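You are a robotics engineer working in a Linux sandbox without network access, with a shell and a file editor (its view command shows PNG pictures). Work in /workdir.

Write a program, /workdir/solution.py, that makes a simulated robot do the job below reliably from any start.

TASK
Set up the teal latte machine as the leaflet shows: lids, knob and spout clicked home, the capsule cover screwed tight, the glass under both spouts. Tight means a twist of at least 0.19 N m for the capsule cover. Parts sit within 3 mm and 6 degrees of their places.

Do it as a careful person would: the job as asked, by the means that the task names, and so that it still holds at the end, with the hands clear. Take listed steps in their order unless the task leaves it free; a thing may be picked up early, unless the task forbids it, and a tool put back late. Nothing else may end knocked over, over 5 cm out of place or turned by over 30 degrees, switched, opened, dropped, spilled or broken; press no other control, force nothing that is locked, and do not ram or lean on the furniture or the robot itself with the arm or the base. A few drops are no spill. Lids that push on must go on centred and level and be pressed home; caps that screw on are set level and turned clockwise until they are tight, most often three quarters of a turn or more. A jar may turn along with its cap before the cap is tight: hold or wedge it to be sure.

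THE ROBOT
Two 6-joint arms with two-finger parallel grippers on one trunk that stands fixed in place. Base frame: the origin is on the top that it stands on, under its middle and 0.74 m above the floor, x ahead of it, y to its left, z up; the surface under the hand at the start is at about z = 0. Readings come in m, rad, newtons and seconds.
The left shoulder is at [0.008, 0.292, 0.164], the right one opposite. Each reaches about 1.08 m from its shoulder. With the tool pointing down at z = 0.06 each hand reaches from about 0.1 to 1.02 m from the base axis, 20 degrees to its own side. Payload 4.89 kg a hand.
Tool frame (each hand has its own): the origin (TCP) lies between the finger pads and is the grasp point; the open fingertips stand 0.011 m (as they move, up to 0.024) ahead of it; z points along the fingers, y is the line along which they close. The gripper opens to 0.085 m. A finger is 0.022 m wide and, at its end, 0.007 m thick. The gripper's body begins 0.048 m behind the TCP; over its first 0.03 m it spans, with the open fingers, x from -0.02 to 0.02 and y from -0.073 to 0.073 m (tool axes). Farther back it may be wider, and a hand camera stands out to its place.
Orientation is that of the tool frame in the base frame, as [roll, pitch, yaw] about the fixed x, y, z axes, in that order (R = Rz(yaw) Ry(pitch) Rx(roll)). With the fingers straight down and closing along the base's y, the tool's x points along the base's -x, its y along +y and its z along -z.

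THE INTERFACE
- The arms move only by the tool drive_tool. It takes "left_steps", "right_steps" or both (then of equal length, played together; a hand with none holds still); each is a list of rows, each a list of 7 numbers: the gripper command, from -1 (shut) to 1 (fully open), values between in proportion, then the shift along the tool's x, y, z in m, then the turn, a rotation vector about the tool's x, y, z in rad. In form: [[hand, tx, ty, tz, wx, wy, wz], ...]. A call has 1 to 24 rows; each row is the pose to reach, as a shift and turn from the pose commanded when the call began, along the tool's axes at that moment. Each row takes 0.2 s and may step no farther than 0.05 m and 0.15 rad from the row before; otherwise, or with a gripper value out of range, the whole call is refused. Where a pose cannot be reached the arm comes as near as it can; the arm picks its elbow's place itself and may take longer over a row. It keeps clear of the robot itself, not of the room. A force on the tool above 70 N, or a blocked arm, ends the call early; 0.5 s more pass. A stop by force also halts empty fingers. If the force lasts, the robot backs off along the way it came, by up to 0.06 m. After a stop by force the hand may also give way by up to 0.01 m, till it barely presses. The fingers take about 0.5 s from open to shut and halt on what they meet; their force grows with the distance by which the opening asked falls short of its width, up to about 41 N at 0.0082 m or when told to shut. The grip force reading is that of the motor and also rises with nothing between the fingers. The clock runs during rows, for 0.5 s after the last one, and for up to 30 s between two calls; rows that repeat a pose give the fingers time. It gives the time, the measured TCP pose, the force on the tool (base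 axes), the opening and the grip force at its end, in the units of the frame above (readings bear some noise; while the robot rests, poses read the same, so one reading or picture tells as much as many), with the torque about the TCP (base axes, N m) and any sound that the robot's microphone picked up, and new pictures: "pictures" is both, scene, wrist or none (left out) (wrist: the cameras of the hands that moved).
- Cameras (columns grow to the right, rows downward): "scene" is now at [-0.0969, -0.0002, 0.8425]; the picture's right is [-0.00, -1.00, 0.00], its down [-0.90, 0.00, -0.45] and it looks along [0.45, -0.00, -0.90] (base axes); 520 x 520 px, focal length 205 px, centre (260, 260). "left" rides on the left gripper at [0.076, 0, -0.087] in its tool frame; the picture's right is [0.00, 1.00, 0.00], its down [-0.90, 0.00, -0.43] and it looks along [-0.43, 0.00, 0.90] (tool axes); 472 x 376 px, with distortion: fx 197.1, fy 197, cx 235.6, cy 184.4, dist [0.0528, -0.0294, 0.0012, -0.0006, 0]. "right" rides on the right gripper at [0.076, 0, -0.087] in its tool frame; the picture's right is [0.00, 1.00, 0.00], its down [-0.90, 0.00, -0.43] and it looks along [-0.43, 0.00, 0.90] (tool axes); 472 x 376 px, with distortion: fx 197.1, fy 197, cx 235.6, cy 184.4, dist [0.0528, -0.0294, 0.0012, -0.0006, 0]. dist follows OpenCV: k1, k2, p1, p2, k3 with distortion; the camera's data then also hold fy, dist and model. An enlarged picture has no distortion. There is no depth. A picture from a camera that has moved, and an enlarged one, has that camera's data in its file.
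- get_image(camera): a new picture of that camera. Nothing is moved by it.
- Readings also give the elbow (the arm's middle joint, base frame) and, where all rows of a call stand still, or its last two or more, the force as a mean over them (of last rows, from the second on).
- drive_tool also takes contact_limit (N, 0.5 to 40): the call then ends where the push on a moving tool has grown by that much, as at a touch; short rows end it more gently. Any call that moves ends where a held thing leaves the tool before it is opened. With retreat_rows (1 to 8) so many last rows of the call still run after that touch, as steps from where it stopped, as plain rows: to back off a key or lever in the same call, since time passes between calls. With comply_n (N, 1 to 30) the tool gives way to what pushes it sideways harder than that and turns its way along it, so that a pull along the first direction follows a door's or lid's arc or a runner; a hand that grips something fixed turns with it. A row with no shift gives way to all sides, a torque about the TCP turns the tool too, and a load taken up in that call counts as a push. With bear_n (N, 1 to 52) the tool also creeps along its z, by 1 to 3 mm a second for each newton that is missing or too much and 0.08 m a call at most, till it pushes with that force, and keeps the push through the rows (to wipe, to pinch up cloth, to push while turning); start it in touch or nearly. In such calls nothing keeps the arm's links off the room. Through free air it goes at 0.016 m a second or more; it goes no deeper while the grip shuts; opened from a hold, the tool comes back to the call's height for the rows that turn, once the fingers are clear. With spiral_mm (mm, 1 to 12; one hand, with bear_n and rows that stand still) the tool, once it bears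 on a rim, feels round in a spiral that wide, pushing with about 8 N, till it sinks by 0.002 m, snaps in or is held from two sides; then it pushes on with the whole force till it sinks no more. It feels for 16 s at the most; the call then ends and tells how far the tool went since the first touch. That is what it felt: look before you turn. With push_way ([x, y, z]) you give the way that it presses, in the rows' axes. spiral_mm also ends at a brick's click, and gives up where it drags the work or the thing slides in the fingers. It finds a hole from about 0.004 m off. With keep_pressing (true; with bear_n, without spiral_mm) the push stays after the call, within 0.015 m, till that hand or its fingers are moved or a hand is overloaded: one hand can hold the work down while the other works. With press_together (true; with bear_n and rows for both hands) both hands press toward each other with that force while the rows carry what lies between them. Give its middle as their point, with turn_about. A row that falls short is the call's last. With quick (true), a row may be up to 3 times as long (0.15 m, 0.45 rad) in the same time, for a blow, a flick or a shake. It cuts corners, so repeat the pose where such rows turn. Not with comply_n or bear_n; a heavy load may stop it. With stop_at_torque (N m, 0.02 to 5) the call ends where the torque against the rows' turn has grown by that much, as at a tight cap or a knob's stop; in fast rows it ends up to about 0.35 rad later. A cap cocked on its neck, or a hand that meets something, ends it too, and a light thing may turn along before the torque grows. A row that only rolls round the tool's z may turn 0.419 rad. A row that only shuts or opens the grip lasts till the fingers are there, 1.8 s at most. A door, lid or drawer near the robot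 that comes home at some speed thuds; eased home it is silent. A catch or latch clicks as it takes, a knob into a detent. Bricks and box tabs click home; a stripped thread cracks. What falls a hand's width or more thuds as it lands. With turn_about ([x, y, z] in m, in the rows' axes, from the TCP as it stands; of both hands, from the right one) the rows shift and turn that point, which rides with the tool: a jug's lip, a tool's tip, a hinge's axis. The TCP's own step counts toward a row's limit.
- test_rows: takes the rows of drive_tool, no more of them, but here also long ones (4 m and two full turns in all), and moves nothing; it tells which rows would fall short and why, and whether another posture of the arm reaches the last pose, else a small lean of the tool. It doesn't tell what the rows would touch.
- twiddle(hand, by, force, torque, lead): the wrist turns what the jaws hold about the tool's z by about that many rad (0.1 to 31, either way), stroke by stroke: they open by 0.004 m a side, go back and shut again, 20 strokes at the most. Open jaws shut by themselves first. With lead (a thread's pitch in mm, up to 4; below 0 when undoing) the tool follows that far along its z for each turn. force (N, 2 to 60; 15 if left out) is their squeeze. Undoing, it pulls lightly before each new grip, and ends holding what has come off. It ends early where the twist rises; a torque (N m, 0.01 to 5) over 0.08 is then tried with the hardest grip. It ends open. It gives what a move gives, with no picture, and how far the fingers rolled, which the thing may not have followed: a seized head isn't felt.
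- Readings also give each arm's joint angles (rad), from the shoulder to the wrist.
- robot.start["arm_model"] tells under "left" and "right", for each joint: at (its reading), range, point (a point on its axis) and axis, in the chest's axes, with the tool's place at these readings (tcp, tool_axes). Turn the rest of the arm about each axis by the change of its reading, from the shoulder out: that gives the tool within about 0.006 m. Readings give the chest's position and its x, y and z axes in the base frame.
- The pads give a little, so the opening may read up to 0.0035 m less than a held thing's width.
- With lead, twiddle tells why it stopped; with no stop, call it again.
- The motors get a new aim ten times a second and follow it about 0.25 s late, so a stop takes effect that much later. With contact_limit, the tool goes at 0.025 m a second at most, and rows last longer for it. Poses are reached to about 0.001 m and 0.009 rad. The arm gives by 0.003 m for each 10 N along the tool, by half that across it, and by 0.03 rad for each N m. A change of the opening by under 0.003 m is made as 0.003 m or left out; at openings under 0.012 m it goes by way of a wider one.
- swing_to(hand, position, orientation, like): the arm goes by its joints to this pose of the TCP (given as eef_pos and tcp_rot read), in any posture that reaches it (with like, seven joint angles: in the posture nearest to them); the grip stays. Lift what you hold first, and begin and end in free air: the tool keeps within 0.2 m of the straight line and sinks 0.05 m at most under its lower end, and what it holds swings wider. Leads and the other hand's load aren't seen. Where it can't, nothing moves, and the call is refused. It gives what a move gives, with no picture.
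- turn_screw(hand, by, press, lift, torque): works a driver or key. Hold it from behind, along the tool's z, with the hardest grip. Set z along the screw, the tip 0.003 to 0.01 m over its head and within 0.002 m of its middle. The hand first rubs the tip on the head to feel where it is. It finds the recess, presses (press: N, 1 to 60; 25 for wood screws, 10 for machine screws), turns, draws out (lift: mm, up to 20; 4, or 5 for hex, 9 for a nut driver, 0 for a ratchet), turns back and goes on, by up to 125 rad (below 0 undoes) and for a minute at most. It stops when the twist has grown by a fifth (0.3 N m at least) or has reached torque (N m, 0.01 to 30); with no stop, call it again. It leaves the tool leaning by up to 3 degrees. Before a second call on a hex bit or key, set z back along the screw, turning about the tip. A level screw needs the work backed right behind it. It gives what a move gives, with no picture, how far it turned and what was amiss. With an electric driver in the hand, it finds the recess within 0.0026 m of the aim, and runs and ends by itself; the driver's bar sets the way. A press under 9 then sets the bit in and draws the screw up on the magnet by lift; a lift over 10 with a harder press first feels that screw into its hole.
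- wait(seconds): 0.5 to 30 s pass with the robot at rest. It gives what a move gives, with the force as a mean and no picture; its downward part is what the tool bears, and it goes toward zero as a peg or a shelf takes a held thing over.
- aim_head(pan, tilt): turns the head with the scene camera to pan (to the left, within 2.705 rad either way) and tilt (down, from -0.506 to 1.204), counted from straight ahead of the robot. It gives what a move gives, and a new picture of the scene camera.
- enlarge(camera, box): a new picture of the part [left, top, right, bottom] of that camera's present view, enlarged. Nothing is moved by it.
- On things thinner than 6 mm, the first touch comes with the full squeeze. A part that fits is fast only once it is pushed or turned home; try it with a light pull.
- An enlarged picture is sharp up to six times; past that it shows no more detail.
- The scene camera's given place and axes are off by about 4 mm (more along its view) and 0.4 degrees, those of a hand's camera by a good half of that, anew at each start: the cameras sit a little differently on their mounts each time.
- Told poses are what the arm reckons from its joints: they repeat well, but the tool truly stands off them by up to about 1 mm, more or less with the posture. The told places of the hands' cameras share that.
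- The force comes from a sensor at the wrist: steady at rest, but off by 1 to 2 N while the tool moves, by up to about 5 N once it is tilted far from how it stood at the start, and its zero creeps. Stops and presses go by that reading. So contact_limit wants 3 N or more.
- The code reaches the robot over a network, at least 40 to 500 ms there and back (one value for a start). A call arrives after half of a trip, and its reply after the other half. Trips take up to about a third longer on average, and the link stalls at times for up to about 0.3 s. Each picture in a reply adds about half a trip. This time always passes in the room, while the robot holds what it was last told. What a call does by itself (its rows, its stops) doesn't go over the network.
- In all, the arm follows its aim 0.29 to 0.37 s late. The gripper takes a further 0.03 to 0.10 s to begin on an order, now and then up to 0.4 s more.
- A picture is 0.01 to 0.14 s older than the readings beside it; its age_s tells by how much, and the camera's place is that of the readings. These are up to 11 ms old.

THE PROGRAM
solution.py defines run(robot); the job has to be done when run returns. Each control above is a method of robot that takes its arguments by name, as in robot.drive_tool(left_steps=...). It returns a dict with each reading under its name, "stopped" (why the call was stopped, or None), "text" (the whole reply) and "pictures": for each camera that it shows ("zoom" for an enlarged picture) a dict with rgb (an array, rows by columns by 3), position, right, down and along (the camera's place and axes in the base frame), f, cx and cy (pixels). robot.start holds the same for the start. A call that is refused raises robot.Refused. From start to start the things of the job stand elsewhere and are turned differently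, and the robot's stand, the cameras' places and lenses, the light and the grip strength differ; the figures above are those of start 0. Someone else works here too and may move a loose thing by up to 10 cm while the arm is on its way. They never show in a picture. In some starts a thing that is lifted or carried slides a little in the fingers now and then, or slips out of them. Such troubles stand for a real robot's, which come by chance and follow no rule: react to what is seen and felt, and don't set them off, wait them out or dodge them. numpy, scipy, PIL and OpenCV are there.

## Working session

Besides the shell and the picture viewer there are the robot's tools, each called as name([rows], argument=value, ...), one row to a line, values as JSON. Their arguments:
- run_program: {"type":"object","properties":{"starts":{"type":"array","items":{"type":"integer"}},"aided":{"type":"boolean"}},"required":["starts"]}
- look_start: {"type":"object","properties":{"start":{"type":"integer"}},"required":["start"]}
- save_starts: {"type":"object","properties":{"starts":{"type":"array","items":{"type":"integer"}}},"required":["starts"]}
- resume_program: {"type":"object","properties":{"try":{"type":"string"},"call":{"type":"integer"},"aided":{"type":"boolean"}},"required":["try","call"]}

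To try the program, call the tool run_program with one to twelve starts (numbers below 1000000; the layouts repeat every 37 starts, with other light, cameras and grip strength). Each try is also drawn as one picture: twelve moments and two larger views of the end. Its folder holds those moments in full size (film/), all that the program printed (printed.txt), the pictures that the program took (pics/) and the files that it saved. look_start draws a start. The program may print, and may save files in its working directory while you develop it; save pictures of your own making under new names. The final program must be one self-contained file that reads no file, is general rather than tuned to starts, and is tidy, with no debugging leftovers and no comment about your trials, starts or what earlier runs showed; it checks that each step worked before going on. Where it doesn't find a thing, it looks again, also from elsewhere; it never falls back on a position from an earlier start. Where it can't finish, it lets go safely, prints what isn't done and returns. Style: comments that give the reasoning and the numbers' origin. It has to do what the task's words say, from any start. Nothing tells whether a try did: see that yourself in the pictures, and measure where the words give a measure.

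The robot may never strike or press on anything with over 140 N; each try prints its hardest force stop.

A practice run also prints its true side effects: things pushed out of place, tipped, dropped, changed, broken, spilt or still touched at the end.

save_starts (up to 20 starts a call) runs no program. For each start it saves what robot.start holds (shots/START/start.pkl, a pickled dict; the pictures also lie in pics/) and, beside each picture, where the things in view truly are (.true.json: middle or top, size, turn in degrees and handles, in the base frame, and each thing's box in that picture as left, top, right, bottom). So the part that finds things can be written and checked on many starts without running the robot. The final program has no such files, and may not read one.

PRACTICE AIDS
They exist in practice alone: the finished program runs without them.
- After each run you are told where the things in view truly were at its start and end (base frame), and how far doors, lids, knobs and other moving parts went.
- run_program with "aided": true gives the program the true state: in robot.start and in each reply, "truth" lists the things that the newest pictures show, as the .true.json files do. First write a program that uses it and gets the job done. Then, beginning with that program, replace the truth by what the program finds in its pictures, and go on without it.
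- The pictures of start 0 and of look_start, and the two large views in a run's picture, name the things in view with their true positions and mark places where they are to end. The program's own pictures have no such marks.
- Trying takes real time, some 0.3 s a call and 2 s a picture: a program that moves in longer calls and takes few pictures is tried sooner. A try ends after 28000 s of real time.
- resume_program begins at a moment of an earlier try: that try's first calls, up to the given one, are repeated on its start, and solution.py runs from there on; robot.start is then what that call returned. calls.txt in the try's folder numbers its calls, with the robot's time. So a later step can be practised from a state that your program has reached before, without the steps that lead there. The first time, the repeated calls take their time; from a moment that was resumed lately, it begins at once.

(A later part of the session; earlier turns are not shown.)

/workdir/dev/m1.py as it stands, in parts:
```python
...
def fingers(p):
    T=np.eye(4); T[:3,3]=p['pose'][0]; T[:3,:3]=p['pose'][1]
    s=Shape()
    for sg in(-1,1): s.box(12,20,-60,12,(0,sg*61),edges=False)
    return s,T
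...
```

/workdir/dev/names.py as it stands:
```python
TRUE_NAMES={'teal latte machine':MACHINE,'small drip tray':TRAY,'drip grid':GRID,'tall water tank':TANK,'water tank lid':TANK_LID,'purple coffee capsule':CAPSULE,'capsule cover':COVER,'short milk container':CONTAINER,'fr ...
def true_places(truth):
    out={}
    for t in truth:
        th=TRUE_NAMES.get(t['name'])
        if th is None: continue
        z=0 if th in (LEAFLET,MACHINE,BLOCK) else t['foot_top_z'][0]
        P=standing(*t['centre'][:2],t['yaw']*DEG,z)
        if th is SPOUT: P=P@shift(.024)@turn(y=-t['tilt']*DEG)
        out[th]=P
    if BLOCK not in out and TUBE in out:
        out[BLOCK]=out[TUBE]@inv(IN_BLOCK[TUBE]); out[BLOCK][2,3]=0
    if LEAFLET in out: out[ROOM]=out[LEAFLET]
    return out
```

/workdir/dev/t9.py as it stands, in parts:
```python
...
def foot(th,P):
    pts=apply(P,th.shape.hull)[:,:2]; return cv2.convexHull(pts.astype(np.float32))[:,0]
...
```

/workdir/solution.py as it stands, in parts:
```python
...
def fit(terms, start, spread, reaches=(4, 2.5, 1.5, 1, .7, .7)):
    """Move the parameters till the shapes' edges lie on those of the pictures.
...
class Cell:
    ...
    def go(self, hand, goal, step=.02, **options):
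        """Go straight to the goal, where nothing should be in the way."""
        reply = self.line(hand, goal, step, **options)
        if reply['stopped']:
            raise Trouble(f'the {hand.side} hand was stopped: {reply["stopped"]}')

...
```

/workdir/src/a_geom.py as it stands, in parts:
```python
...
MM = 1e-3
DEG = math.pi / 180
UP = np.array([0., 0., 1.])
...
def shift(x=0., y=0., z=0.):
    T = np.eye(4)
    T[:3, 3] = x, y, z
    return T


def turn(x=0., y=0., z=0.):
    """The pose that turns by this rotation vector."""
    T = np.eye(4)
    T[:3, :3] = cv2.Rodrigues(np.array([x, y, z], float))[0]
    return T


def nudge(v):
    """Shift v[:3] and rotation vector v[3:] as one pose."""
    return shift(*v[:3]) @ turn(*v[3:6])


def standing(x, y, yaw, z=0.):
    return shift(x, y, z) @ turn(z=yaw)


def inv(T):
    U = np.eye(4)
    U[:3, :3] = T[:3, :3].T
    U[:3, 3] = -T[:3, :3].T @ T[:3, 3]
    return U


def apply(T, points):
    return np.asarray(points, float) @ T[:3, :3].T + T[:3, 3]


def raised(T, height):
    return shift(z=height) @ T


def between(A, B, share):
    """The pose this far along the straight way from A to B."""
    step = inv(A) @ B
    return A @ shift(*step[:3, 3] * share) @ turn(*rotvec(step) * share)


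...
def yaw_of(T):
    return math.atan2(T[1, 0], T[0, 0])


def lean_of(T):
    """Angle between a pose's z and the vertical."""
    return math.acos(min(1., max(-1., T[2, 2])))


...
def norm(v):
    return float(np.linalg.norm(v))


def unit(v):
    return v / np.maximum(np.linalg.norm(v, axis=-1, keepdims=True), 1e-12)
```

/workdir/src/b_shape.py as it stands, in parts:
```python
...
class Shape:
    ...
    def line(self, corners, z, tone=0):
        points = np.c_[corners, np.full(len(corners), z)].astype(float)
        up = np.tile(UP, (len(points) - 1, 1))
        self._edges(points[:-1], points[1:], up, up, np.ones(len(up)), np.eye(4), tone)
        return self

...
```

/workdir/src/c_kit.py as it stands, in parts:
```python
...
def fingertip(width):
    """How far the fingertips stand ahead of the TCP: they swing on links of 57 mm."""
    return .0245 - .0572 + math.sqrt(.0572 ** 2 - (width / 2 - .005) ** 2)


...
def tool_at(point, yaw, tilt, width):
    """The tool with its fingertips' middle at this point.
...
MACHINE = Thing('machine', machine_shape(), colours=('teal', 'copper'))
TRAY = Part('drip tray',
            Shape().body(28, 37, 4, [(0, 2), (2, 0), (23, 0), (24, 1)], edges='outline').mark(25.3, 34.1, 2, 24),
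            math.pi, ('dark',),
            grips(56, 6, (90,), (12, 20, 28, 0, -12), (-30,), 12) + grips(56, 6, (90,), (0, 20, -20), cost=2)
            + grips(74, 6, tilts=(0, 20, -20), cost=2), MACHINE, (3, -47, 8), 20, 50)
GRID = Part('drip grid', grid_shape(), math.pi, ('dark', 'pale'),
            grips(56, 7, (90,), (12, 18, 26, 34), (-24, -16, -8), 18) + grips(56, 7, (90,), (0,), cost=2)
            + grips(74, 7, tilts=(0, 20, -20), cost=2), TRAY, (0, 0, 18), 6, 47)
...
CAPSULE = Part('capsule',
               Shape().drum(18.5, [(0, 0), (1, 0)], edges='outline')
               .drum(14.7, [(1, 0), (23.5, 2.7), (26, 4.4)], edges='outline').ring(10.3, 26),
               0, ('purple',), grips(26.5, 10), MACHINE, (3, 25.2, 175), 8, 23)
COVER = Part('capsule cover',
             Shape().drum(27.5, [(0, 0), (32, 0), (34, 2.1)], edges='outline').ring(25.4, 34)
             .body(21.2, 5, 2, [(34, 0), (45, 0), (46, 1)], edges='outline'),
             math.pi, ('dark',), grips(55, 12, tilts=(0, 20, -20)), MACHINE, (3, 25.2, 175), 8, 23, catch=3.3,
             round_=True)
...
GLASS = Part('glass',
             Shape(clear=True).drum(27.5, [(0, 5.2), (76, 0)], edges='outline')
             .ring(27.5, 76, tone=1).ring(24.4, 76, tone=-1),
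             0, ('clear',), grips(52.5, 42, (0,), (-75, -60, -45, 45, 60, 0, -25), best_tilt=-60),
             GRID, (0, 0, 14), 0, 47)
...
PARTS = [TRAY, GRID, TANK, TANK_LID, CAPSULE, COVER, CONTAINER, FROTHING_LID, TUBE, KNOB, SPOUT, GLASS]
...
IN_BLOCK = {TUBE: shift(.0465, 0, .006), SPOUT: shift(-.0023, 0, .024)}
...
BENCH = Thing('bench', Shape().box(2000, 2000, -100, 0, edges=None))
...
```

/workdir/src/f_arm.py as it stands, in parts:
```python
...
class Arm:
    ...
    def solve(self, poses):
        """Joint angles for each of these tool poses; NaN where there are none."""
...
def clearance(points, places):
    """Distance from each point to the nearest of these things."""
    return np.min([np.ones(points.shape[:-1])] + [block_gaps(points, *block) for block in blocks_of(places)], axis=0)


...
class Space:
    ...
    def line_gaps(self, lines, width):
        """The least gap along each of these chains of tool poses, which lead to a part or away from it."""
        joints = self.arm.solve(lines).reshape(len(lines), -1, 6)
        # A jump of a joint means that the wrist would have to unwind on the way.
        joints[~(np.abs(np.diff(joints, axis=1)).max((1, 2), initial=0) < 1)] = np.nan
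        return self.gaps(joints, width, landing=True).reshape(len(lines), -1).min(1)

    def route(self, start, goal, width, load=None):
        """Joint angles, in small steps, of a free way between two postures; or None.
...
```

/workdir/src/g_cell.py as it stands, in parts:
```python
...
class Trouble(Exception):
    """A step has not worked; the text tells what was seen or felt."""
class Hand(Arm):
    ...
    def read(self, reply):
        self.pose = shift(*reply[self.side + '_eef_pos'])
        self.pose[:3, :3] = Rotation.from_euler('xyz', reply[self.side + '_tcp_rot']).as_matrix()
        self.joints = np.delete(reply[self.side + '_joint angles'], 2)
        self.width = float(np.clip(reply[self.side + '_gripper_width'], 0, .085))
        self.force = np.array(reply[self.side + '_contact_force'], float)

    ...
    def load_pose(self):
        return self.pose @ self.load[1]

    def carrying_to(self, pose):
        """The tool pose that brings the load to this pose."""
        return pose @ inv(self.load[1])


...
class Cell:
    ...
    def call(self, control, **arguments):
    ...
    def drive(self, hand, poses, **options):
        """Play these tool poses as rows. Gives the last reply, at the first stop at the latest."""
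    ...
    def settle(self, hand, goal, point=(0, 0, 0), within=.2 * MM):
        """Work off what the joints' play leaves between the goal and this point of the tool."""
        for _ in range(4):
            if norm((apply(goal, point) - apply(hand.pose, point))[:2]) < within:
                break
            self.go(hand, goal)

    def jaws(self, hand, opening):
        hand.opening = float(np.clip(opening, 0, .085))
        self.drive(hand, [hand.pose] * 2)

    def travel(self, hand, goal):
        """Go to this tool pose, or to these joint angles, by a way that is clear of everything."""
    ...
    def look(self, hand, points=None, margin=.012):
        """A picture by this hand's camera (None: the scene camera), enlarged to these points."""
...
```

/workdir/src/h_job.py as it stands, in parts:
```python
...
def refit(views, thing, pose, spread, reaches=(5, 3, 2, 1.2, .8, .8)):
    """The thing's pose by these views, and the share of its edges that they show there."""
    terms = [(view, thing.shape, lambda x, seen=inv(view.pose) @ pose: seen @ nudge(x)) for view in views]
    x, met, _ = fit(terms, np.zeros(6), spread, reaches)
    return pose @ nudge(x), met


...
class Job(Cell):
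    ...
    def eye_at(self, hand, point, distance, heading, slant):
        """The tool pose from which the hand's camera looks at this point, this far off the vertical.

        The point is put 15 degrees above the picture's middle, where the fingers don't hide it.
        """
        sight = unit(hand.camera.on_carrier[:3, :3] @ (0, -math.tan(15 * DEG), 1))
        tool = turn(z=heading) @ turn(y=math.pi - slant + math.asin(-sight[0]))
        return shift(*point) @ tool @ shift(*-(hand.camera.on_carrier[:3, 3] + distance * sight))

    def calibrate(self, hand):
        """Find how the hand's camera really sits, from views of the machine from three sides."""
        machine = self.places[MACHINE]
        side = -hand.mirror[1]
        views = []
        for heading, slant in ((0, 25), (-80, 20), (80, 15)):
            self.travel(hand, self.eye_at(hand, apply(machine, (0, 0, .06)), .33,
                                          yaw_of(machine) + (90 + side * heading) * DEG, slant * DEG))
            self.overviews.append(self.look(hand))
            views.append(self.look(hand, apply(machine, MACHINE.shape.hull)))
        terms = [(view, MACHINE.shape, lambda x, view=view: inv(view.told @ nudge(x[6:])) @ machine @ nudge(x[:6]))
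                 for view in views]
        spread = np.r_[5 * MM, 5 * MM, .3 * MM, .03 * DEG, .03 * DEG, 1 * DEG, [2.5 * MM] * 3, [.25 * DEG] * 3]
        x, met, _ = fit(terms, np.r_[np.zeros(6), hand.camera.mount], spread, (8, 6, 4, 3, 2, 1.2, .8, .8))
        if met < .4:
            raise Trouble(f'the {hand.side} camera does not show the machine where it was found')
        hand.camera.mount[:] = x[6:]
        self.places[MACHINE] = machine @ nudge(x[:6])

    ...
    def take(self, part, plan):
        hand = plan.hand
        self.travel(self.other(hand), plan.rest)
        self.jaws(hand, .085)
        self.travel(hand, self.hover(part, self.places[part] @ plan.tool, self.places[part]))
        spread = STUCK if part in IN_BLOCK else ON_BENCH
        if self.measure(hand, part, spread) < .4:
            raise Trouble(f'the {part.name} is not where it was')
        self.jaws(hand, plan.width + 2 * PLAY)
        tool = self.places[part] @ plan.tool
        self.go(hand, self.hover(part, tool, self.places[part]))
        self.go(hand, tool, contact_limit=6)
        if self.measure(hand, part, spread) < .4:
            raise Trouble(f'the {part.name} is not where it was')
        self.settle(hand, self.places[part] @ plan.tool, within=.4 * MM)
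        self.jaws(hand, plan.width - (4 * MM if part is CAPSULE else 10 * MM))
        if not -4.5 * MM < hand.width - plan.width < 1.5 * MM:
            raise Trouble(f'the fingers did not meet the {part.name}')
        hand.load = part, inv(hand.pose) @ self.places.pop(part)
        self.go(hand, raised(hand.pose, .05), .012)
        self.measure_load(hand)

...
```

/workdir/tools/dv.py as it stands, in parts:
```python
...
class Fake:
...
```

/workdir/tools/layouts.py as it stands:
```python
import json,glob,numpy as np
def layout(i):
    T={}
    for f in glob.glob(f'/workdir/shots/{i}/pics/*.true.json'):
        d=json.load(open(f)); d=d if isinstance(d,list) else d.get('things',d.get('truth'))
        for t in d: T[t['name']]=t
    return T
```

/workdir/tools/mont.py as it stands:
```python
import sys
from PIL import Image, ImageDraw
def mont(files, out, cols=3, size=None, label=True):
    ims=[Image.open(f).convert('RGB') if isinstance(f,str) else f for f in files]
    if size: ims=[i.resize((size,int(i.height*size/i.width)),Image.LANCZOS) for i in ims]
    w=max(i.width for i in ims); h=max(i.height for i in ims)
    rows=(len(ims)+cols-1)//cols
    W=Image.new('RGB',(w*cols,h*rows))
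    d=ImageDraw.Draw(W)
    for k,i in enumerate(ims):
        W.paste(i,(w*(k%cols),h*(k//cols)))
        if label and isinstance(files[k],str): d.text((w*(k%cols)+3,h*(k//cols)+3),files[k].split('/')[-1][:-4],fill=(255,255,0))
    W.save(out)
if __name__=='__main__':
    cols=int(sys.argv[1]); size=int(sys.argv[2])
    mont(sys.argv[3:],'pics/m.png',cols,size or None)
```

```bash
cd /workdir && cat > src/h_plan.py <<'E'


# --------------------------------------------------------------- planning

# tool: the grip, in the part's frame. goal: the part's pose at the end. rest: the idle arm's joints.
Plan = namedtuple('Plan', 'cost hand rest tool width goal')

# Room between each finger and a part, on the way to it and from it.
PLAY = 6 * MM
# The tray is let into its bay this far out, so that the fingers stay in front of the machine.
TRAY_OUT = 24 * MM
# An idle arm holds its hand high: (pan in degrees towards the middle, lift, elbow).
RESTS = np.array([(pan * DEG, lift, elbow, lift + elbow, math.pi / 2, 0) for pan, lift, elbow in
                  ((0, -.15, 1.35), (0, -.65, 1.55), (-25, -.15, 1.35), (25, -.65, 1.55), (50, -.1, 1.1))])


def opened(width):
    return min(.085, width + 2 * PLAY)


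def chain(corners, count):
    """Poses along the straight lines between these."""
    return [corners[0]] + [between(a, b, k / count) for a, b in zip(corners, corners[1:]) for k in range(1, count + 1)]


def hover(part, pose, tool):
    """The tool above its grip on a part, with the fingertips 35 mm higher than the part."""
    tool = pose @ tool
    return raised(tool, pose[2, 3] + part.height + .035 - apply(tool, (0, 0, fingertip(.085)))[2])


def backed(tool):
    """The tool drawn back so far that its fingers are clear of what they held."""
    return tool @ shift(z=-.05)


def on_bench(pose):
    return pose[2, 3] < 3 * MM


class Planner(Cell):
    """Works out which hand takes a part, how, and what has to make way first."""

    def __init__(self, robot):
        super().__init__(robot)
        self.seated = []

    def loose(self, places):
        return {part: places[part] for part in PARTS if part in places and part not in self.seated + list(IN_BLOCK)}

    def seat_of(self, part, host=None):
        """Where the hand lets go of a part, by its host's place or by this pose of the host."""
        seat = (self.places[part.host] if host is None else host) @ part.seat
        return seat @ shift(y=-TRAY_OUT) if part is TRAY else seat

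    def way_in(self, part, goal):
        """A part's poses on its way to a goal: where it is looked at, just before it enters, and there."""
        def off(front, height):
            return shift(*self.places[MACHINE][:3, :3] @ (0, -front, height)) @ goal

        if on_bench(goal):
            return [off(0, .04), off(0, 4 * MM), goal]
        if part is GLASS:
            # It slides in from the front: the milk spout passes only 5 mm over its rim.
            return [off(.08, 2.5 * MM), off(0, 2.5 * MM), goal]
        # The hand is too tall to lift the grid straight over the tray, under the machine's head.
        return [off(.02 * (part is GRID), part.depth + .035), off(0, part.depth + 3 * MM), goal]

    def tray_push(self):
        """The shut fingers' way down in front of the tray, and on till they would be 4 mm inside it at home."""
        return [self.places[MACHINE] @ tool_at((3 * MM, y, z), 90 * DEG, 15 * DEG, 0)
                for y, z in ((-.124, .07), (-.124, .016), (-.0905, .016))]

    def rests(self, hand, places):
        """The postures in which this arm may idle, its present one first."""
        aside = np.array([-.5, 0, .5, .5, math.pi / 2, 0])
        rests = RESTS[self.space(hand, places, aside).gaps(RESTS, .085) > .012]
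        return sorted(rests, key=lambda rest: np.abs(rest - hand.joints).max() > .05)

    def costs(self, hand, space, lines, width):
        """What each chain of tool poses costs in nearness to things and to the arm's limits."""
        gaps = space.line_gaps(lines, opened(width))
        joints = hand.solve([line[-1] for line in lines])
        strain = (.15 * np.abs(joints[:, 5]) + 3 * np.maximum(np.abs(joints[:, 2] - 1.7) - .7, 0)
                  + 1.5 * np.maximum(joints[:, 0] - .8, 0))
        return np.where(gaps > 2.5 * MM, .02 / np.maximum(gaps, 1e-4) + strain, np.inf)

    def plans(self, part, goal, places):
        """The ways to take a part from its place to the goal, the best first."""
        places = dict(places)
        pose, way = places.pop(part), self.way_in(part, goal)
        if clearance(np.array([apply(at, part.shape.hull) for at in chain(way, 3)]), self.loose(places)).min() < 4 * MM:
            return []
        out = []
        for hand in self.hands:
            for index, rest in enumerate(self.rests(self.other(hand), places)):
                space = self.space(hand, places, rest)
                if part is TRAY and not on_bench(goal) and space.line_gaps([chain(self.tray_push()[:2], 3)], 0) < 3 * MM:
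                    continue
                before = len(out)
                for grip in part.grips:
                    tools = [spin @ grip.tool for spin in part.turns]
                    puts = self.costs(hand, space, [chain([at @ tool for at in way], 2) + [backed(goal @ tool)]
                                                    for tool in tools], grip.width)
                    if np.isfinite(puts).any():
                        takes = self.costs(hand, space, [chain([hover(part, pose, tool), pose @ tool], 3)
                                                         for tool in tools], grip.width)
                        take, put = np.argmin(takes), np.argmin(puts)
                        if np.isfinite(takes[take]):
                            out.append(Plan(takes[take] + puts[put] + grip.cost + .3 * index, hand, rest, tools[take],
                                            grip.width, goal @ part.turns[put] @ inv(part.turns[take])))
                if min((plan.cost for plan in out[before:]), default=np.inf) < 4 or not self.in_reach(hand, pose):
                    break
        return sorted(out, key=lambda plan: plan.cost)

    @staticmethod
    def in_reach(hand, pose):
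        return norm(pose[:2, 3] - (hand.base * hand.mirror)[:2]) < .9

    def plan(self, part, goal):
        """The best plan whose ways through the room are free as well; or None."""
        pose = self.places[part]
        rest_of_them = {thing: at for thing, at in self.places.items() if thing is not part}
        for plan in self.plans(part, goal, self.places)[:6]:
            hand = plan.hand
            above, entry = hand.solve([hover(part, pose, plan.tool), self.way_in(part, plan.goal)[0] @ plan.tool])
            if (self.space(hand, self.places, plan.rest).route(hand.joints, above, .085) is not None
                    and self.space(hand, rest_of_them, plan.rest).route(
                        above, entry, plan.width, (part, inv(plan.tool))) is not None):
                return plan
        return None

    def spots(self, part):
        """Poses on the bench where a part may wait, the roomiest and nearest first."""
        here = self.places[part]
        others = {thing: at for thing, at in self.places.items() if thing not in (part, BENCH)}
        points = np.array([(x, y, .01) for x in np.arange(.1, .53, .02) for y in np.arange(-.44, .47, .02)])
        room = clearance(points, others) - part.radius
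        for hand in self.hands:
            # The shoulder sweeps 0.22 m round the arm's foot.
            room = np.minimum(room, np.hypot(*(points - hand.base * hand.mirror)[:, :2].T) - .2 - part.radius / 2)
        # The lane in front of the bay stays free for the tray, the grid and the glass.
        u, v = apply(inv(self.places[MACHINE]), points)[:, :2].T
        room = np.minimum(room, np.maximum(np.abs(u) - .06, -v - .17) - part.radius)
        away = np.hypot(*(points - here[:3, 3])[:, :2].T)
        merit = np.minimum(room, .07) - .04 * away
        for _ in range(5):
            best = points[merit.argmax()]
            if room[merit.argmax()] < .015:
                return
            for yaw in (0, 90, 45, -45) if part.period and len(part.turns) < 3 else (0,):
                yield standing(*best[:2], yaw_of(self.places[MACHINE]) + yaw * DEG)
            merit[np.hypot(*(points - best)[:, :2].T) < .07] = -1

    def in_the_way(self, part, goal):
        """The loose parts that have to go before this one can be moved; None if that wouldn't help."""
        loose = self.loose(self.places)
        loose.pop(part, None)
        places = {thing: at for thing, at in self.places.items() if thing not in loose}
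        if not self.plans(part, goal, places):
            return None
        ends = np.array([self.places[part][:2, 3], goal[:2, 3]])
        blocking = []
        for other in sorted(loose, key=lambda thing: -np.hypot(*(ends - loose[thing][:2, 3]).T).min()):
            if self.plans(part, goal, {**places, other: loose[other]}):
                places[other] = loose[other]
            else:
                blocking.insert(0, other)
        return blocking

    def detour(self, part, goal):
        """(part, plan) for a move to a free spot that brings this part nearer to its goal; or None.

        The part itself may wait there, turned for a better grip, or what stands in its way.
        """
        if part not in IN_BLOCK:
            for spot in self.spots(part):
                if self.plans(part, goal, {**self.places, part: spot}):
                    plan = self.plan(part, spot)
                    if plan:
                        return part, plan
        first = next(self.spots(part), goal) if part not in IN_BLOCK else goal
        blocking = self.in_the_way(part, goal)
        if blocking is None and part not in IN_BLOCK:
            blocking = self.in_the_way(part, first)
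        for other in blocking or []:
            without = {thing: at for thing, at in self.places.items() if thing not in blocking}
            for spot in self.spots(other):
                if self.plans(part, goal, {**without, other: spot}) or not self.plans(part, goal, without):
                    plan = self.plan(other, spot)
                    if plan:
                        return other, plan
        return None
E
cat > src/i_job.py <<'E'


# ---------------------------------------------------------------- the job

# How far a thing may be from where it is thought to be: shift (m) and turn (rad), in its own axes.
ON_BENCH = np.array([4 * MM, 4 * MM, .7 * MM, .15 * DEG, .15 * DEG, 3 * DEG])
STUCK = np.array([3 * MM, 3 * MM, .7 * MM, 1.5 * DEG, 1.5 * DEG, 3 * DEG])
IN_SEAT = np.array([1.5 * MM, 1.5 * MM, .7 * MM, .15 * DEG, .15 * DEG, .7 * DEG])
AT_MOUTH = np.array([1 * MM, 1 * MM, .05 * MM, .01 * DEG, .01 * DEG, .2 * DEG])
LET_GO = np.array([2 * MM, 2 * MM, 1.5 * MM, 1.5 * DEG, 1.5 * DEG, 2 * DEG])
# Between the pads, in level axes with y from pad to pad: a load slides down rather than across.
IN_HAND = np.array([.5 * MM, 1 * MM, 3 * MM, .5 * DEG, 1.2 * DEG, .7 * DEG])
# A shape that lies right has 0.6 to 0.9 of its edges met, one that lies wrong less than half.
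SEEN = .5
# Where a part lands on its seat's rim, it is tried here (m), in steps smaller than the tightest fit.
PECKS = [(0, 0), (0, 0)] + [(r * MM * math.cos(a), r * MM * math.sin(a)) for r, count in ((.8, 6), (1.6, 10), (2.4, 14))
                            for a in np.arange(count) * 2 * math.pi / count]


class Job(Planner):

    # --- getting to know the bench

    def eye_at(self, hand, point, distance, heading, slant):
        """The tool pose from which the hand's camera looks at this point, this far off the vertical.

        The point is put 15 degrees above the picture's middle, where the fingers don't hide it.
        """
        sight = unit(hand.camera.on_carrier[:3, :3] @ (0, -math.tan(15 * DEG), 1))
        tool = turn(z=heading) @ turn(y=math.pi - slant + math.asin(-sight[0]))
        return shift(*point) @ tool @ shift(*-(hand.camera.on_carrier[:3, 3] + distance * sight))

    def calibrate(self, hand):
        """Find how the hand's camera really sits, from views of the machine from three sides."""
        machine = self.places[MACHINE]
        side = -hand.mirror[1]
        views = []
        for heading, slant in ((0, 25), (-80, 20), (80, 15)):
            self.travel(hand, self.eye_at(hand, apply(machine, (0, 0, .06)), .33,
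                                          yaw_of(machine) + (90 + side * heading) * DEG, slant * DEG))
            self.overviews.append(self.look(hand))
            views.append(self.look(hand, apply(machine, MACHINE.shape.hull)))
        terms = [(view, MACHINE.shape, lambda x, view=view: inv(view.told @ nudge(x[6:])) @ machine @ nudge(x[:6]))
                 for view in views]
        spread = np.r_[5 * MM, 5 * MM, .3 * MM, .03 * DEG, .03 * DEG, 1 * DEG, [3.5 * MM] * 3, [.25 * DEG] * 3]
        x, met, _ = fit(terms, np.r_[np.zeros(6), hand.camera.mount], spread, (8, 6, 4, 3, 2, 1.2, .8, .8))
        if met < .4:
            raise Trouble(f'the {hand.side} camera does not show the machine where it was found')
        hand.camera.mount[:] = x[6:]
        self.places[MACHINE] = machine @ nudge(x[:6])

    # --- measuring

    def measure(self, hand, part):
        """Put a loose part's place right by a close look, or give it up if it isn't there."""
        pose = self.places[part]
        view = self.look(hand, apply(pose, part.shape.hull))
        self.places[part], met = refit([view], part.shape, pose, ON_BENCH if on_bench(pose) else STUCK)
        if met < SEEN:
            del self.places[part]
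            raise Trouble(f'the {part.name} is not where it was')

    def measure_load(self, hand):
        """See how the load sits in the fingers. Gives how far it has slid down since the last look."""
        part, pose = hand.load[0], hand.load_pose
        view = self.look(hand, np.vstack([apply(raised(pose, -drop), part.shape.hull) for drop in (0, .012)]))
        pads = shift(*apply(hand.pose, (0, 0, fingertip(hand.width) - 7 * MM)))
        pads = pads @ turn(z=math.atan2(-hand.pose[0, 1], hand.pose[1, 1]))
        fits = [refit([view], part.shape, raised(pose, -drop), IN_HAND, (2.5, 1.5, 1, .8, .8), pads)
                for drop in np.arange(0, .025, .003)]
        found, met = max(fits, key=lambda result: result[1])
        if met < SEEN:
            raise Trouble(f'the {part.name} does not sit in the fingers as it was taken')
        hand.load = part, inv(hand.pose) @ found
        return pose[2, 3] - found[2, 3]

    def measure_seat(self, hand, part):
        """The seat as this camera sees it from here.

        The load is measured from the same place, so the errors of camera and arm cancel out.
        """
        host = self.places[part.host]
        reach = max(part.radius + .015, .045)
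        mouth = apply(host @ part.seat, [(x, y, part.depth) for x in (-reach, reach) for y in (-reach, reach)])
        view = self.look(hand, mouth, 0)
        found, met = refit([view], part.host.shape, host, IN_SEAT)
        if met < .4:
            raise Trouble(f'the {part.host.name} does not show where it was')
        close, met = refit([view], part.socket, found, AT_MOUTH, (1.2, .8, .8))
        return self.seat_of(part, close if met > SEEN else found)

    # --- taking

    def take(self, part, plan):
        hand = plan.hand
        self.travel(self.other(hand), plan.rest)
        self.travel(hand, hover(part, self.places[part], plan.tool))
        self.jaws(hand, opened(plan.width))
        self.measure(hand, part)
        self.go(hand, hover(part, self.places[part], plan.tool))
        self.go(hand, self.places[part] @ plan.tool, contact_limit=5)
        # Someone may have moved it meanwhile, so the last look comes just before the fingers shut.
        self.measure(hand, part)
        self.settle(hand, self.places[part] @ plan.tool, within=.4 * MM)
        # The capsule is thin and gets half the squeeze.
        self.jaws(hand, plan.width - (4 * MM if part is CAPSULE else 10 * MM))
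        if not (hand.opening + MM < hand.width < plan.width + 2 * MM):
            self.jaws(hand, opened(plan.width))
            del self.places[part]
            raise Trouble(f'the fingers did not meet the {part.name}')
        pose = self.places.pop(part)
        hand.load = part, inv(hand.pose) @ pose
        self.go(hand, hover(part, pose, plan.tool), .012)
        self.measure_load(hand)

    # --- placing

    def put(self, part, plan):
        hand, goal = plan.hand, plan.goal
        self.travel(hand, hand.carrying_to(self.way_in(part, goal)[0]))
        self.measure_load(hand)
        if not on_bench(goal):
            goal = self.measure_seat(hand, part) @ turn(z=yaw_of(inv(self.seat_of(part)) @ goal))
        self.insert(hand, part, goal)
        if on_bench(goal):
            self.let_go(hand)
            return
        if part is COVER:
            self.screw(hand, goal)
        elif part.catch:
            self.press(hand, part, goal)
        self.let_go(hand)
        if part is TRAY:
            self.slide_tray(hand)
            goal = shift(*self.places[MACHINE][:3, 1] * TRAY_OUT) @ goal
        self.check(hand, part, goal)

    def insert(self, hand, part, goal):
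        """Lower the load till it lies in its seat, or on its catch. Where it meets the rim, try beside."""
        def short():
            return hand.load_pose[2, 3] - goal[2, 3]

        catch = 0 if on_bench(goal) else part.catch
        for offset in PECKS:
            _, entry, there = self.way_in(part, shift(*offset) @ goal)
            self.go(hand, hand.carrying_to(entry), 8 * MM, contact_limit=5)
            self.settle(hand, hand.carrying_to(entry), hand.load[1][:3, 3])
            self.line(hand, hand.carrying_to(raised(there, -3 * MM)), 1.5 * MM, contact_limit=4)
            if short() > catch + 2 * MM:
                self.measure_load(hand)
            if short() < catch + 2 * MM:
                return
            self.go(hand, raised(hand.pose, entry[2, 3] - hand.load_pose[2, 3]), 5 * MM)
        raise Trouble(f'the {part.name} does not go into its seat')

    def press(self, hand, part, goal):
        """Push the load down till it clicks. The arm gives 0.3 mm a newton, so each step adds 7 to 10 N."""
        start, free, pushed = hand.pose, hand.force[2], 0
        clicked = False
        while not clicked and hand.force[2] - free < 48 and pushed < .03:
            reply = self.drive(hand, [raised(hand.pose, -k * MM) for k in (1, 2, 3, 3, 3)])
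            pushed += 3 * MM
            clicked = 'snap' in reply['text']
            if reply['stopped']:
                pushed = start[2, 3] - hand.pose[2, 3]
                break
        self.go(hand, raised(hand.pose, pushed - (start[2, 3] - hand.pose[2, 3])), 4 * MM)
        if not clicked:
            raise Trouble(f'the {part.name} did not click home')

    def screw(self, hand, goal):
        """Turn the cover till it is tight: 0.3 N m, half as much again as is asked for."""
        for _ in range(4):
            reply = self.call('twiddle', hand=hand.side, by=6.3, force=25, torque=.3, lead=2)
            if 'torque asked' in reply['text']:
                return
        raise Trouble('the capsule cover does not come tight')

    def let_go(self, hand):
        part = hand.load[0]
        self.places[part], hand.load = hand.load_pose, None
        self.jaws(hand, opened(hand.width + MM))
        self.go(hand, backed(hand.pose), .012)

    def slide_tray(self, hand):
        above, before, behind = self.tray_push()
        self.travel(hand, above)
        self.jaws(hand, 0)
        self.go(hand, before, contact_limit=5)
        self.line(hand, behind, 2.5 * MM, contact_limit=5)
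        self.go(hand, between(hand.pose, before, .3))
        self.go(hand, raised(hand.pose, .06))

    def check(self, hand, part, goal):
        """See that a part has stayed in its seat."""
        self.places[part] = goal
        self.jaws(hand, .085 if part is TRAY else hand.opening)
        view = self.look(hand, apply(goal, part.shape.hull))
        # The cover's handle may have come to point anywhere.
        spins = part.turns[:12] if part is COVER else [np.eye(4)]
        found, met = max((refit([view], part.shape, goal @ spin, LET_GO) for spin in spins), key=lambda result: result[1])
        if met < .4 or norm(found[:3, 3] - goal[:3, 3]) > 3.5 * MM or lean_of(found) > 4 * DEG:
            del self.places[part]
            raise Trouble(f'the {part.name} does not sit in its place')
        seat = self.places[part.host] @ part.seat
        self.places[part] = seat @ turn(z=yaw_of(inv(seat) @ found) if part is COVER or not part.period
                                        else round(yaw_of(inv(seat) @ found) / part.period) * part.period)
        self.seated.append(part)

    # --- the whole job

    def back_off(self):
        """Bring a hand that is among things out into free air."""
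        for hand in self.hands:
            space = self.space(hand)
            if space.gaps(hand.joints, hand.width, hand.load)[0] < .015 or hand.pose[2, 3] < .12:
                front = -self.places[MACHINE][:3, 1]
                ways = [chain([hand.pose, shift(*way) @ hand.pose], 5)[1:]
                        for way in (.07 * UP, -.07 * hand.pose[:3, 2], .07 * front + 2 * MM * UP)]
                best = max(ways, key=lambda way: space.gaps(hand.solve(way), hand.width, hand.load).sum())
                self.line(hand, best[-1], .01, contact_limit=10)

    def install(self, part):
        moved = plan = None
        for _ in range(10):
            try:
                if not (plan and plan.hand.load):
                    self.find_missing()
                    moved, plan = part, self.plan(part, self.seat_of(part))
                    if not plan:
                        moved, plan = self.detour(part, self.seat_of(part)) or (None, None)
                    if not plan:
                        break
                    self.take(moved, plan)
                self.put(moved, plan)
                if part in self.seated:
                    return
            except Trouble as trouble:
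                print(f'{trouble}.')
                self.back_off()
        raise Trouble(f'the {part.name} could not be fitted')

    def work(self):
        self.survey()
        for part in PARTS:
            self.install(part)
        for hand in self.hands:
            self.travel(hand, self.rests(hand, self.places)[0])
E
rm src/h_job.py
cat > dev/t2.py <<'E'
exec(open('/workdir/tools/dv.py').read())
from layouts import layout
import time
def show(j,part,p,t,tag=''):
    T=p.goal@p.tool; m=inv(j.places[MACHINE])@T
    print(f'  {tag}{part.name:15s} cost {p.cost:5.1f} {p.hand.side:5s} rest {p.rest[0]/DEG:4.0f},{p.rest[1]:.1f} tilt {math.asin(T[2,0])/-DEG:4.0f} w {p.width*1e3:.0f} cam dir {yaw_of(m)/DEG:5.0f} goal {p.goal[:2,3]*1e3} t {time.time()-t:.1f}')
def play(j,quiet=False):
    notes=[]
    for h in j.hands: h.joints=j.rests(h,j.places)[0]
    for part in PARTS:
        for _ in range(6):
            if part not in j.places: break
            t=time.time(); moved,p=part,j.plan(part,j.seat_of(part))
            if not p: moved,p=j.detour(part,j.seat_of(part)) or (None,None)
            if not p: notes.append('NONE '+part.name); break
            if not quiet or p.cost>9: show(j,moved,p,t,'* ' if on_bench(p.goal) else '')
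            j.other(p.hand).joints=p.rest; p.hand.joints=p.hand.solve(raised(backed(p.goal@p.tool),0))[0]
            j.places[moved]=p.goal
            if not on_bench(p.goal): break
            notes.append(f'{moved.name} for {part.name}')
        else: notes.append('LOOP '+part.name)
        j.places[part]=j.places[part.host]@part.seat; j.seated.append(part)
    return notes
if __name__=='__main__':
  for i in map(int,sys.argv[2:]):
    j=Job(Fake(i)); j.places.update(true_places(layout(i).values()))
    print('layout',i,[len(j.rests(h,j.places)) for h in j.hands], 'start gaps',[j.space(h).gaps(h.joints,.085)*1e3 for h in j.hands])
    t0=time.time(); print(play(j,sys.argv[1]=='q'),f'{time.time()-t0:.0f} s',flush=True)
E
(timeout 550 python3 dev/t2.py v 9 2 > /tmp/a.txt 2>&1 &  timeout 550 python3 dev/t2.py q 6 8 11 4 > /tmp/b.txt 2>&1; wait); cat /tmp/a.txt /tmp/b.txt
```

```text
layout 9 [3, 5] start gaps [array([50.]), array([28.25])]
  drip tray       cost   4.3 right rest    0,-0.1 tilt   12 w 56 cam dir   -90 goal [350. -69.] t 0.8
  drip grid       cost   3.4 right rest    0,-0.1 tilt   26 w 56 cam dir   -90 goal [374. -69.] t 0.3
  water tank      cost   1.5 left  rest    0,-0.1 tilt    0 w 54 cam dir   180 goal [441.  25.] t 0.2
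  tank lid        cost   1.1 left  rest    0,-0.1 tilt    0 w 12 cam dir   180 goal [441.  25.] t 0.3
  capsule         cost   1.3 right rest    0,-0.1 tilt    0 w 26 cam dir   -60 goal [446.2 -69. ] t 0.6
  capsule cover   cost   2.5 right rest    0,-0.1 tilt    0 w 55 cam dir   -60 goal [446.2 -69. ] t 0.4
  milk container  cost   2.6 right rest    0,-0.1 tilt   15 w 54 cam dir    -0 goal [ 376. -161.] t 3.3
  frothing lid    cost   2.5 right rest    0,-0.1 tilt    0 w 55 cam dir   180 goal [ 376. -161.] t 0.4
  suction tube    cost   1.8 right rest    0,-0.1 tilt    0 w 16 cam dir   -45 goal [ 380. -175.] t 0.4
  froth knob      cost   3.7 right rest    0,-0.1 tilt   15 w 28 cam dir   -75 goal [ 380. -175.] t 0.6
  milk spout      cost   2.9 left  rest    0,-0.1 tilt    0 w 16 cam dir   180 goal [ 363. -135.] t 0.5
  glass           cost   2.7 left  rest    0,-0.1 tilt  -60 w 52 cam dir    60 goal [374. -69.] t 1.8
[] 9 s
layout 2 [5, 5] start gaps [array([21.4]), array([50.])]
  * drip tray       cost   9.0 right rest    0,-0.1 tilt   20 w 74 cam dir  -180 goal [280. 280.] t 21.1
  * drip tray       cost   9.1 right rest    0,-0.1 tilt    0 w 56 cam dir    -0 goal [ 520. -320.] t 116.6
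  * drip tray       cost   1.9 right rest    0,-0.1 tilt   12 w 56 cam dir   -90 goal [ 520. -320.] t 11.4
  * drip tray       cost   1.5 right rest    0,-0.1 tilt   12 w 56 cam dir   -90 goal [ 520. -320.] t 10.4
  * drip tray       cost   1.5 right rest    0,-0.1 tilt   12 w 56 cam dir   -90 goal [ 520. -320.] t 10.4
  * drip tray       cost   1.5 right rest    0,-0.1 tilt   12 w 56 cam dir   -90 goal [ 520. -320.] t 10.5
  * drip grid       cost   1.6 right rest    0,-0.1 tilt   18 w 56 cam dir   -90 goal [ 520. -320.] t 11.5
  * drip grid       cost   1.5 right rest    0,-0.1 tilt   12 w 56 cam dir   -90 goal [ 520. -320.] t 10.0
  * drip grid       cost   1.5 right rest    0,-0.1 tilt   12 w 56 cam dir   -90 goal [ 520. -320.] t 9.8
  * drip grid       cost   1.5 right rest    0,-0.1 tilt   12 w 56 cam dir   -90 goal [ 520. -320.] t 9.7
  * drip grid       cost   1.5 right rest    0,-0.1 tilt   12 w 56 cam dir   -90 goal [ 520. -320.] t 9.8
  * drip grid       cost   1.5 right rest    0,-0.1 tilt   12 w 56 cam dir   -90 goal [ 520. -320.] t 9.8
  water tank      cost   1.9 right rest    0,-0.7 tilt    0 w 54 cam dir    -0 goal [378.59 125.64] t 0.6
  tank lid        cost   2.6 right rest    0,-0.7 tilt   15 w 12 cam dir    -0 goal [378.59 125.64] t 4.0
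  capsule         cost   1.4 right rest    0,-0.7 tilt    0 w 26 cam dir   -45 goal [382.14  31.56] t 0.6
  capsule cover   cost   2.6 left  rest    0,-0.1 tilt    0 w 55 cam dir  -120 goal [382.14  31.56] t 0.4
  milk container  cost   2.6 right rest    0,-0.1 tilt   15 w 54 cam dir    -0 goal [310.35 -59.2 ] t 0.3
  * frothing lid    cost   5.2 right rest    0,-0.1 tilt   15 w 76 cam dir   -90 goal [ 520. -320.] t 50.5
  frothing lid    cost   1.5 right rest    0,-0.1 tilt    0 w 55 cam dir    -0 goal [310.35 -59.2 ] t 0.9
  suction tube    cost   1.2 right rest    0,-0.1 tilt    0 w 16 cam dir   -45 goal [314.1  -73.27] t 0.4
  froth knob      cost   3.0 right rest    0,-0.1 tilt    0 w 28 cam dir   -60 goal [314.1  -73.27] t 0.5
  milk spout      cost   3.0 left  rest    0,-0.1 tilt    0 w 16 cam dir  -180 goal [297.8  -32.98] t 0.9
  glass           cost   3.7 left  rest    0,-0.1 tilt  -60 w 52 cam dir    75 goal [309.95  32.82] t 1.6
['drip tray for drip tray', 'drip tray for drip tray', 'drip tray for drip tray', 'drip tray for drip tray', 'drip tray for drip tray', 'drip tray for drip tray', 'LOOP drip tray', 'drip grid for drip grid', 'drip grid for drip grid', 'drip grid for drip grid', 'drip grid for drip grid', 'drip grid for drip grid', 'drip grid for drip grid', 'LOOP drip grid', 'frothing lid for frothing lid'] 302 s
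layout 6 [5, 5] start gaps [array([50.]), array([50.])]
['glass for drip tray', 'drip grid for drip grid', 'drip grid for drip grid', 'drip grid for drip grid', 'drip grid for drip grid', 'drip grid for drip grid', 'drip grid for drip grid', 'LOOP drip grid'] 75 s
layout 8 [3, 5] start gaps [array([50.]), array([14.64])]
['NONE drip tray', 'drip grid for drip grid', 'drip grid for drip grid', 'drip grid for drip grid', 'drip grid for drip grid', 'drip grid for drip grid', 'drip grid for drip grid', 'LOOP drip grid', 'glass for glass', 'glass for glass', 'glass for glass', 'glass for glass', 'glass for glass', 'glass for glass', 'LOOP glass'] 179 s
layout 11 [5, 5] start gaps [array([24.81]), array([5.7])]
['capsule cover for drip tray', 'drip tray for drip tray', 'drip tray for drip tray', 'drip tray for drip tray', 'drip tray for drip tray', 'drip tray for drip tray', 'LOOP drip tray'] 54 s
```

```bash
cd /workdir && cat > dev/t10.py <<'E'
__name__='x'
exec(open('/workdir/dev/t2.py').read())
def culprit(j,hand,joints,width,load,rest,places):
    out=[]
    for th,P in places.items():
        s=j.space(hand,{th:P},np.array([-1.5,0,.5,.5,1.57,0])); g=s.gaps(joints,width,load).min()
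        if g<.025: out.append((th.name,round(g*1e3,1)))
    out.append(('self/other',round(j.space(hand,{},rest).gaps(joints,width,load).min()*1e3,1)))
    return out
i=int(sys.argv[1])
j=Job(Fake(i)); j.places.update(true_places(layout(i).values()))
for h in j.hands: h.joints=j.rests(h,j.places)[0]
part=TRAY
if len(sys.argv)>2: j.places[TRAY]=standing(.52,-.32,-90*DEG)
for p in j.plans(part,j.seat_of(part),j.places)[:4]:
    show(j,part,p,time.time()); h=p.hand; pose=j.places[part]
    oth={t:a for t,a in j.places.items() if t is not part}
    above,entry=h.solve([hover(part,pose,p.tool),j.way_in(part,p.goal)[0]@p.tool]); load=(part,inv(p.tool))
    print(above,entry)
    print('   above',culprit(j,h,above,.085,None,p.rest,j.places),'\n   above+load',culprit(j,h,above,p.width,load,p.rest,oth),'\n   entry',culprit(j,h,entry,p.width,load,p.rest,oth))
    print('   routes',j.space(h,j.places,p.rest).route(h.joints,above,.085) is not None,j.space(h,oth,p.rest).route(above,entry,p.width,load) is not None)
    for z in (.02,.05,.1,.15,.2): print('     up',z,culprit(j,h,h.solve(raised(j.way_in(part,p.goal)[0]@p.tool,z)),p.width,load,p.rest,oth))
E
python3 dev/t10.py 2 x
```

```text
  drip tray       cost   4.3 right rest    0,-0.1 tilt   12 w 56 cam dir   -90 goal [285.96  33.24] t 0.0
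[-0.09  0.04  2.41  2.66  1.55 -0.09] [0.98 0.17 2.15 2.43 1.75 0.99]
   above [('self/other', np.float64(50.0))] 
   above+load [('self/other', np.float64(50.0))] 
   entry [('self/other', np.float64(50.0))]
   routes True False
     up 0.02 [('machine', np.float64(18.0)), ('self/other', np.float64(50.0))]
     up 0.05 [('machine', np.float64(-4.0)), ('self/other', np.float64(50.0))]
     up 0.1 [('machine', np.float64(-11.5)), ('self/other', np.float64(50.0))]
     up 0.15 [('self/other', np.float64(50.0))]
     up 0.2 [('self/other', np.float64(50.0))]
  drip tray       cost   4.6 right rest    0,-0.7 tilt   12 w 56 cam dir   -90 goal [285.96  33.24] t 0.0
[-0.09  0.04  2.41  2.66  1.55 -0.09] [0.98 0.17 2.15 2.43 1.75 0.99]
   above [('self/other', np.float64(50.0))] 
   above+load [('self/other', np.float64(50.0))] 
   entry [('self/other', np.float64(50.0))]
   routes True False
     up 0.02 [('machine', np.float64(18.0)), ('self/other', np.float64(50.0))]
     up 0.05 [('machine', np.float64(-4.0)), ('self/other', np.float64(50.0))]
     up 0.1 [('machine', np.float64(-11.5)), ('self/other', np.float64(50.0))]
     up 0.15 [('self/other', np.float64(50.0))]
     up 0.2 [('self/other', np.float64(50.0))]
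  drip tray       cost   4.8 left  rest    0,-0.1 tilt   20 w 56 cam dir   -90 goal [285.96  33.24] t 0.0
[0.97 0.93 1.01 2.14 1.86 0.95] [0.96 0.04 2.37 2.62 1.85 0.91]
   above [('self/other', np.float64(50.0))] 
   above+load [('self/other', np.float64(50.0))] 
   entry [('self/other', np.float64(50.0))]
   routes False False
     up 0.02 [('machine', np.float64(18.0)), ('self/other', np.float64(50.0))]
     up 0.05 [('machine', np.float64(-4.0)), ('self/other', np.float64(50.0))]
     up 0.1 [('machine', np.float64(-11.5)), ('self/other', np.float64(50.0))]
     up 0.15 [('self/other', np.float64(50.0))]
     up 0.2 [('self/other', np.float64(50.0))]
  drip tray       cost   4.9 right rest  -25,-0.1 tilt   12 w 56 cam dir   -90 goal [285.96  33.24] t 0.0
[-0.09  0.04  2.41  2.66  1.55 -0.09] [0.98 0.17 2.15 2.43 1.75 0.99]
   above [('self/other', np.float64(50.0))] 
   above+load [('self/other', np.float64(50.0))] 
   entry [('self/other', np.float64(50.0))]
   routes True False
     up 0.02 [('machine', np.float64(18.0)), ('self/other', np.float64(50.0))]
     up 0.05 [('machine', np.float64(-4.0)), ('self/other', np.float64(50.0))]
     up 0.1 [('machine', np.float64(-11.5)), ('self/other', np.float64(50.0))]
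     up 0.15 [('self/other', np.float64(50.0))]
     up 0.2 [('self/other', np.float64(50.0))]
```

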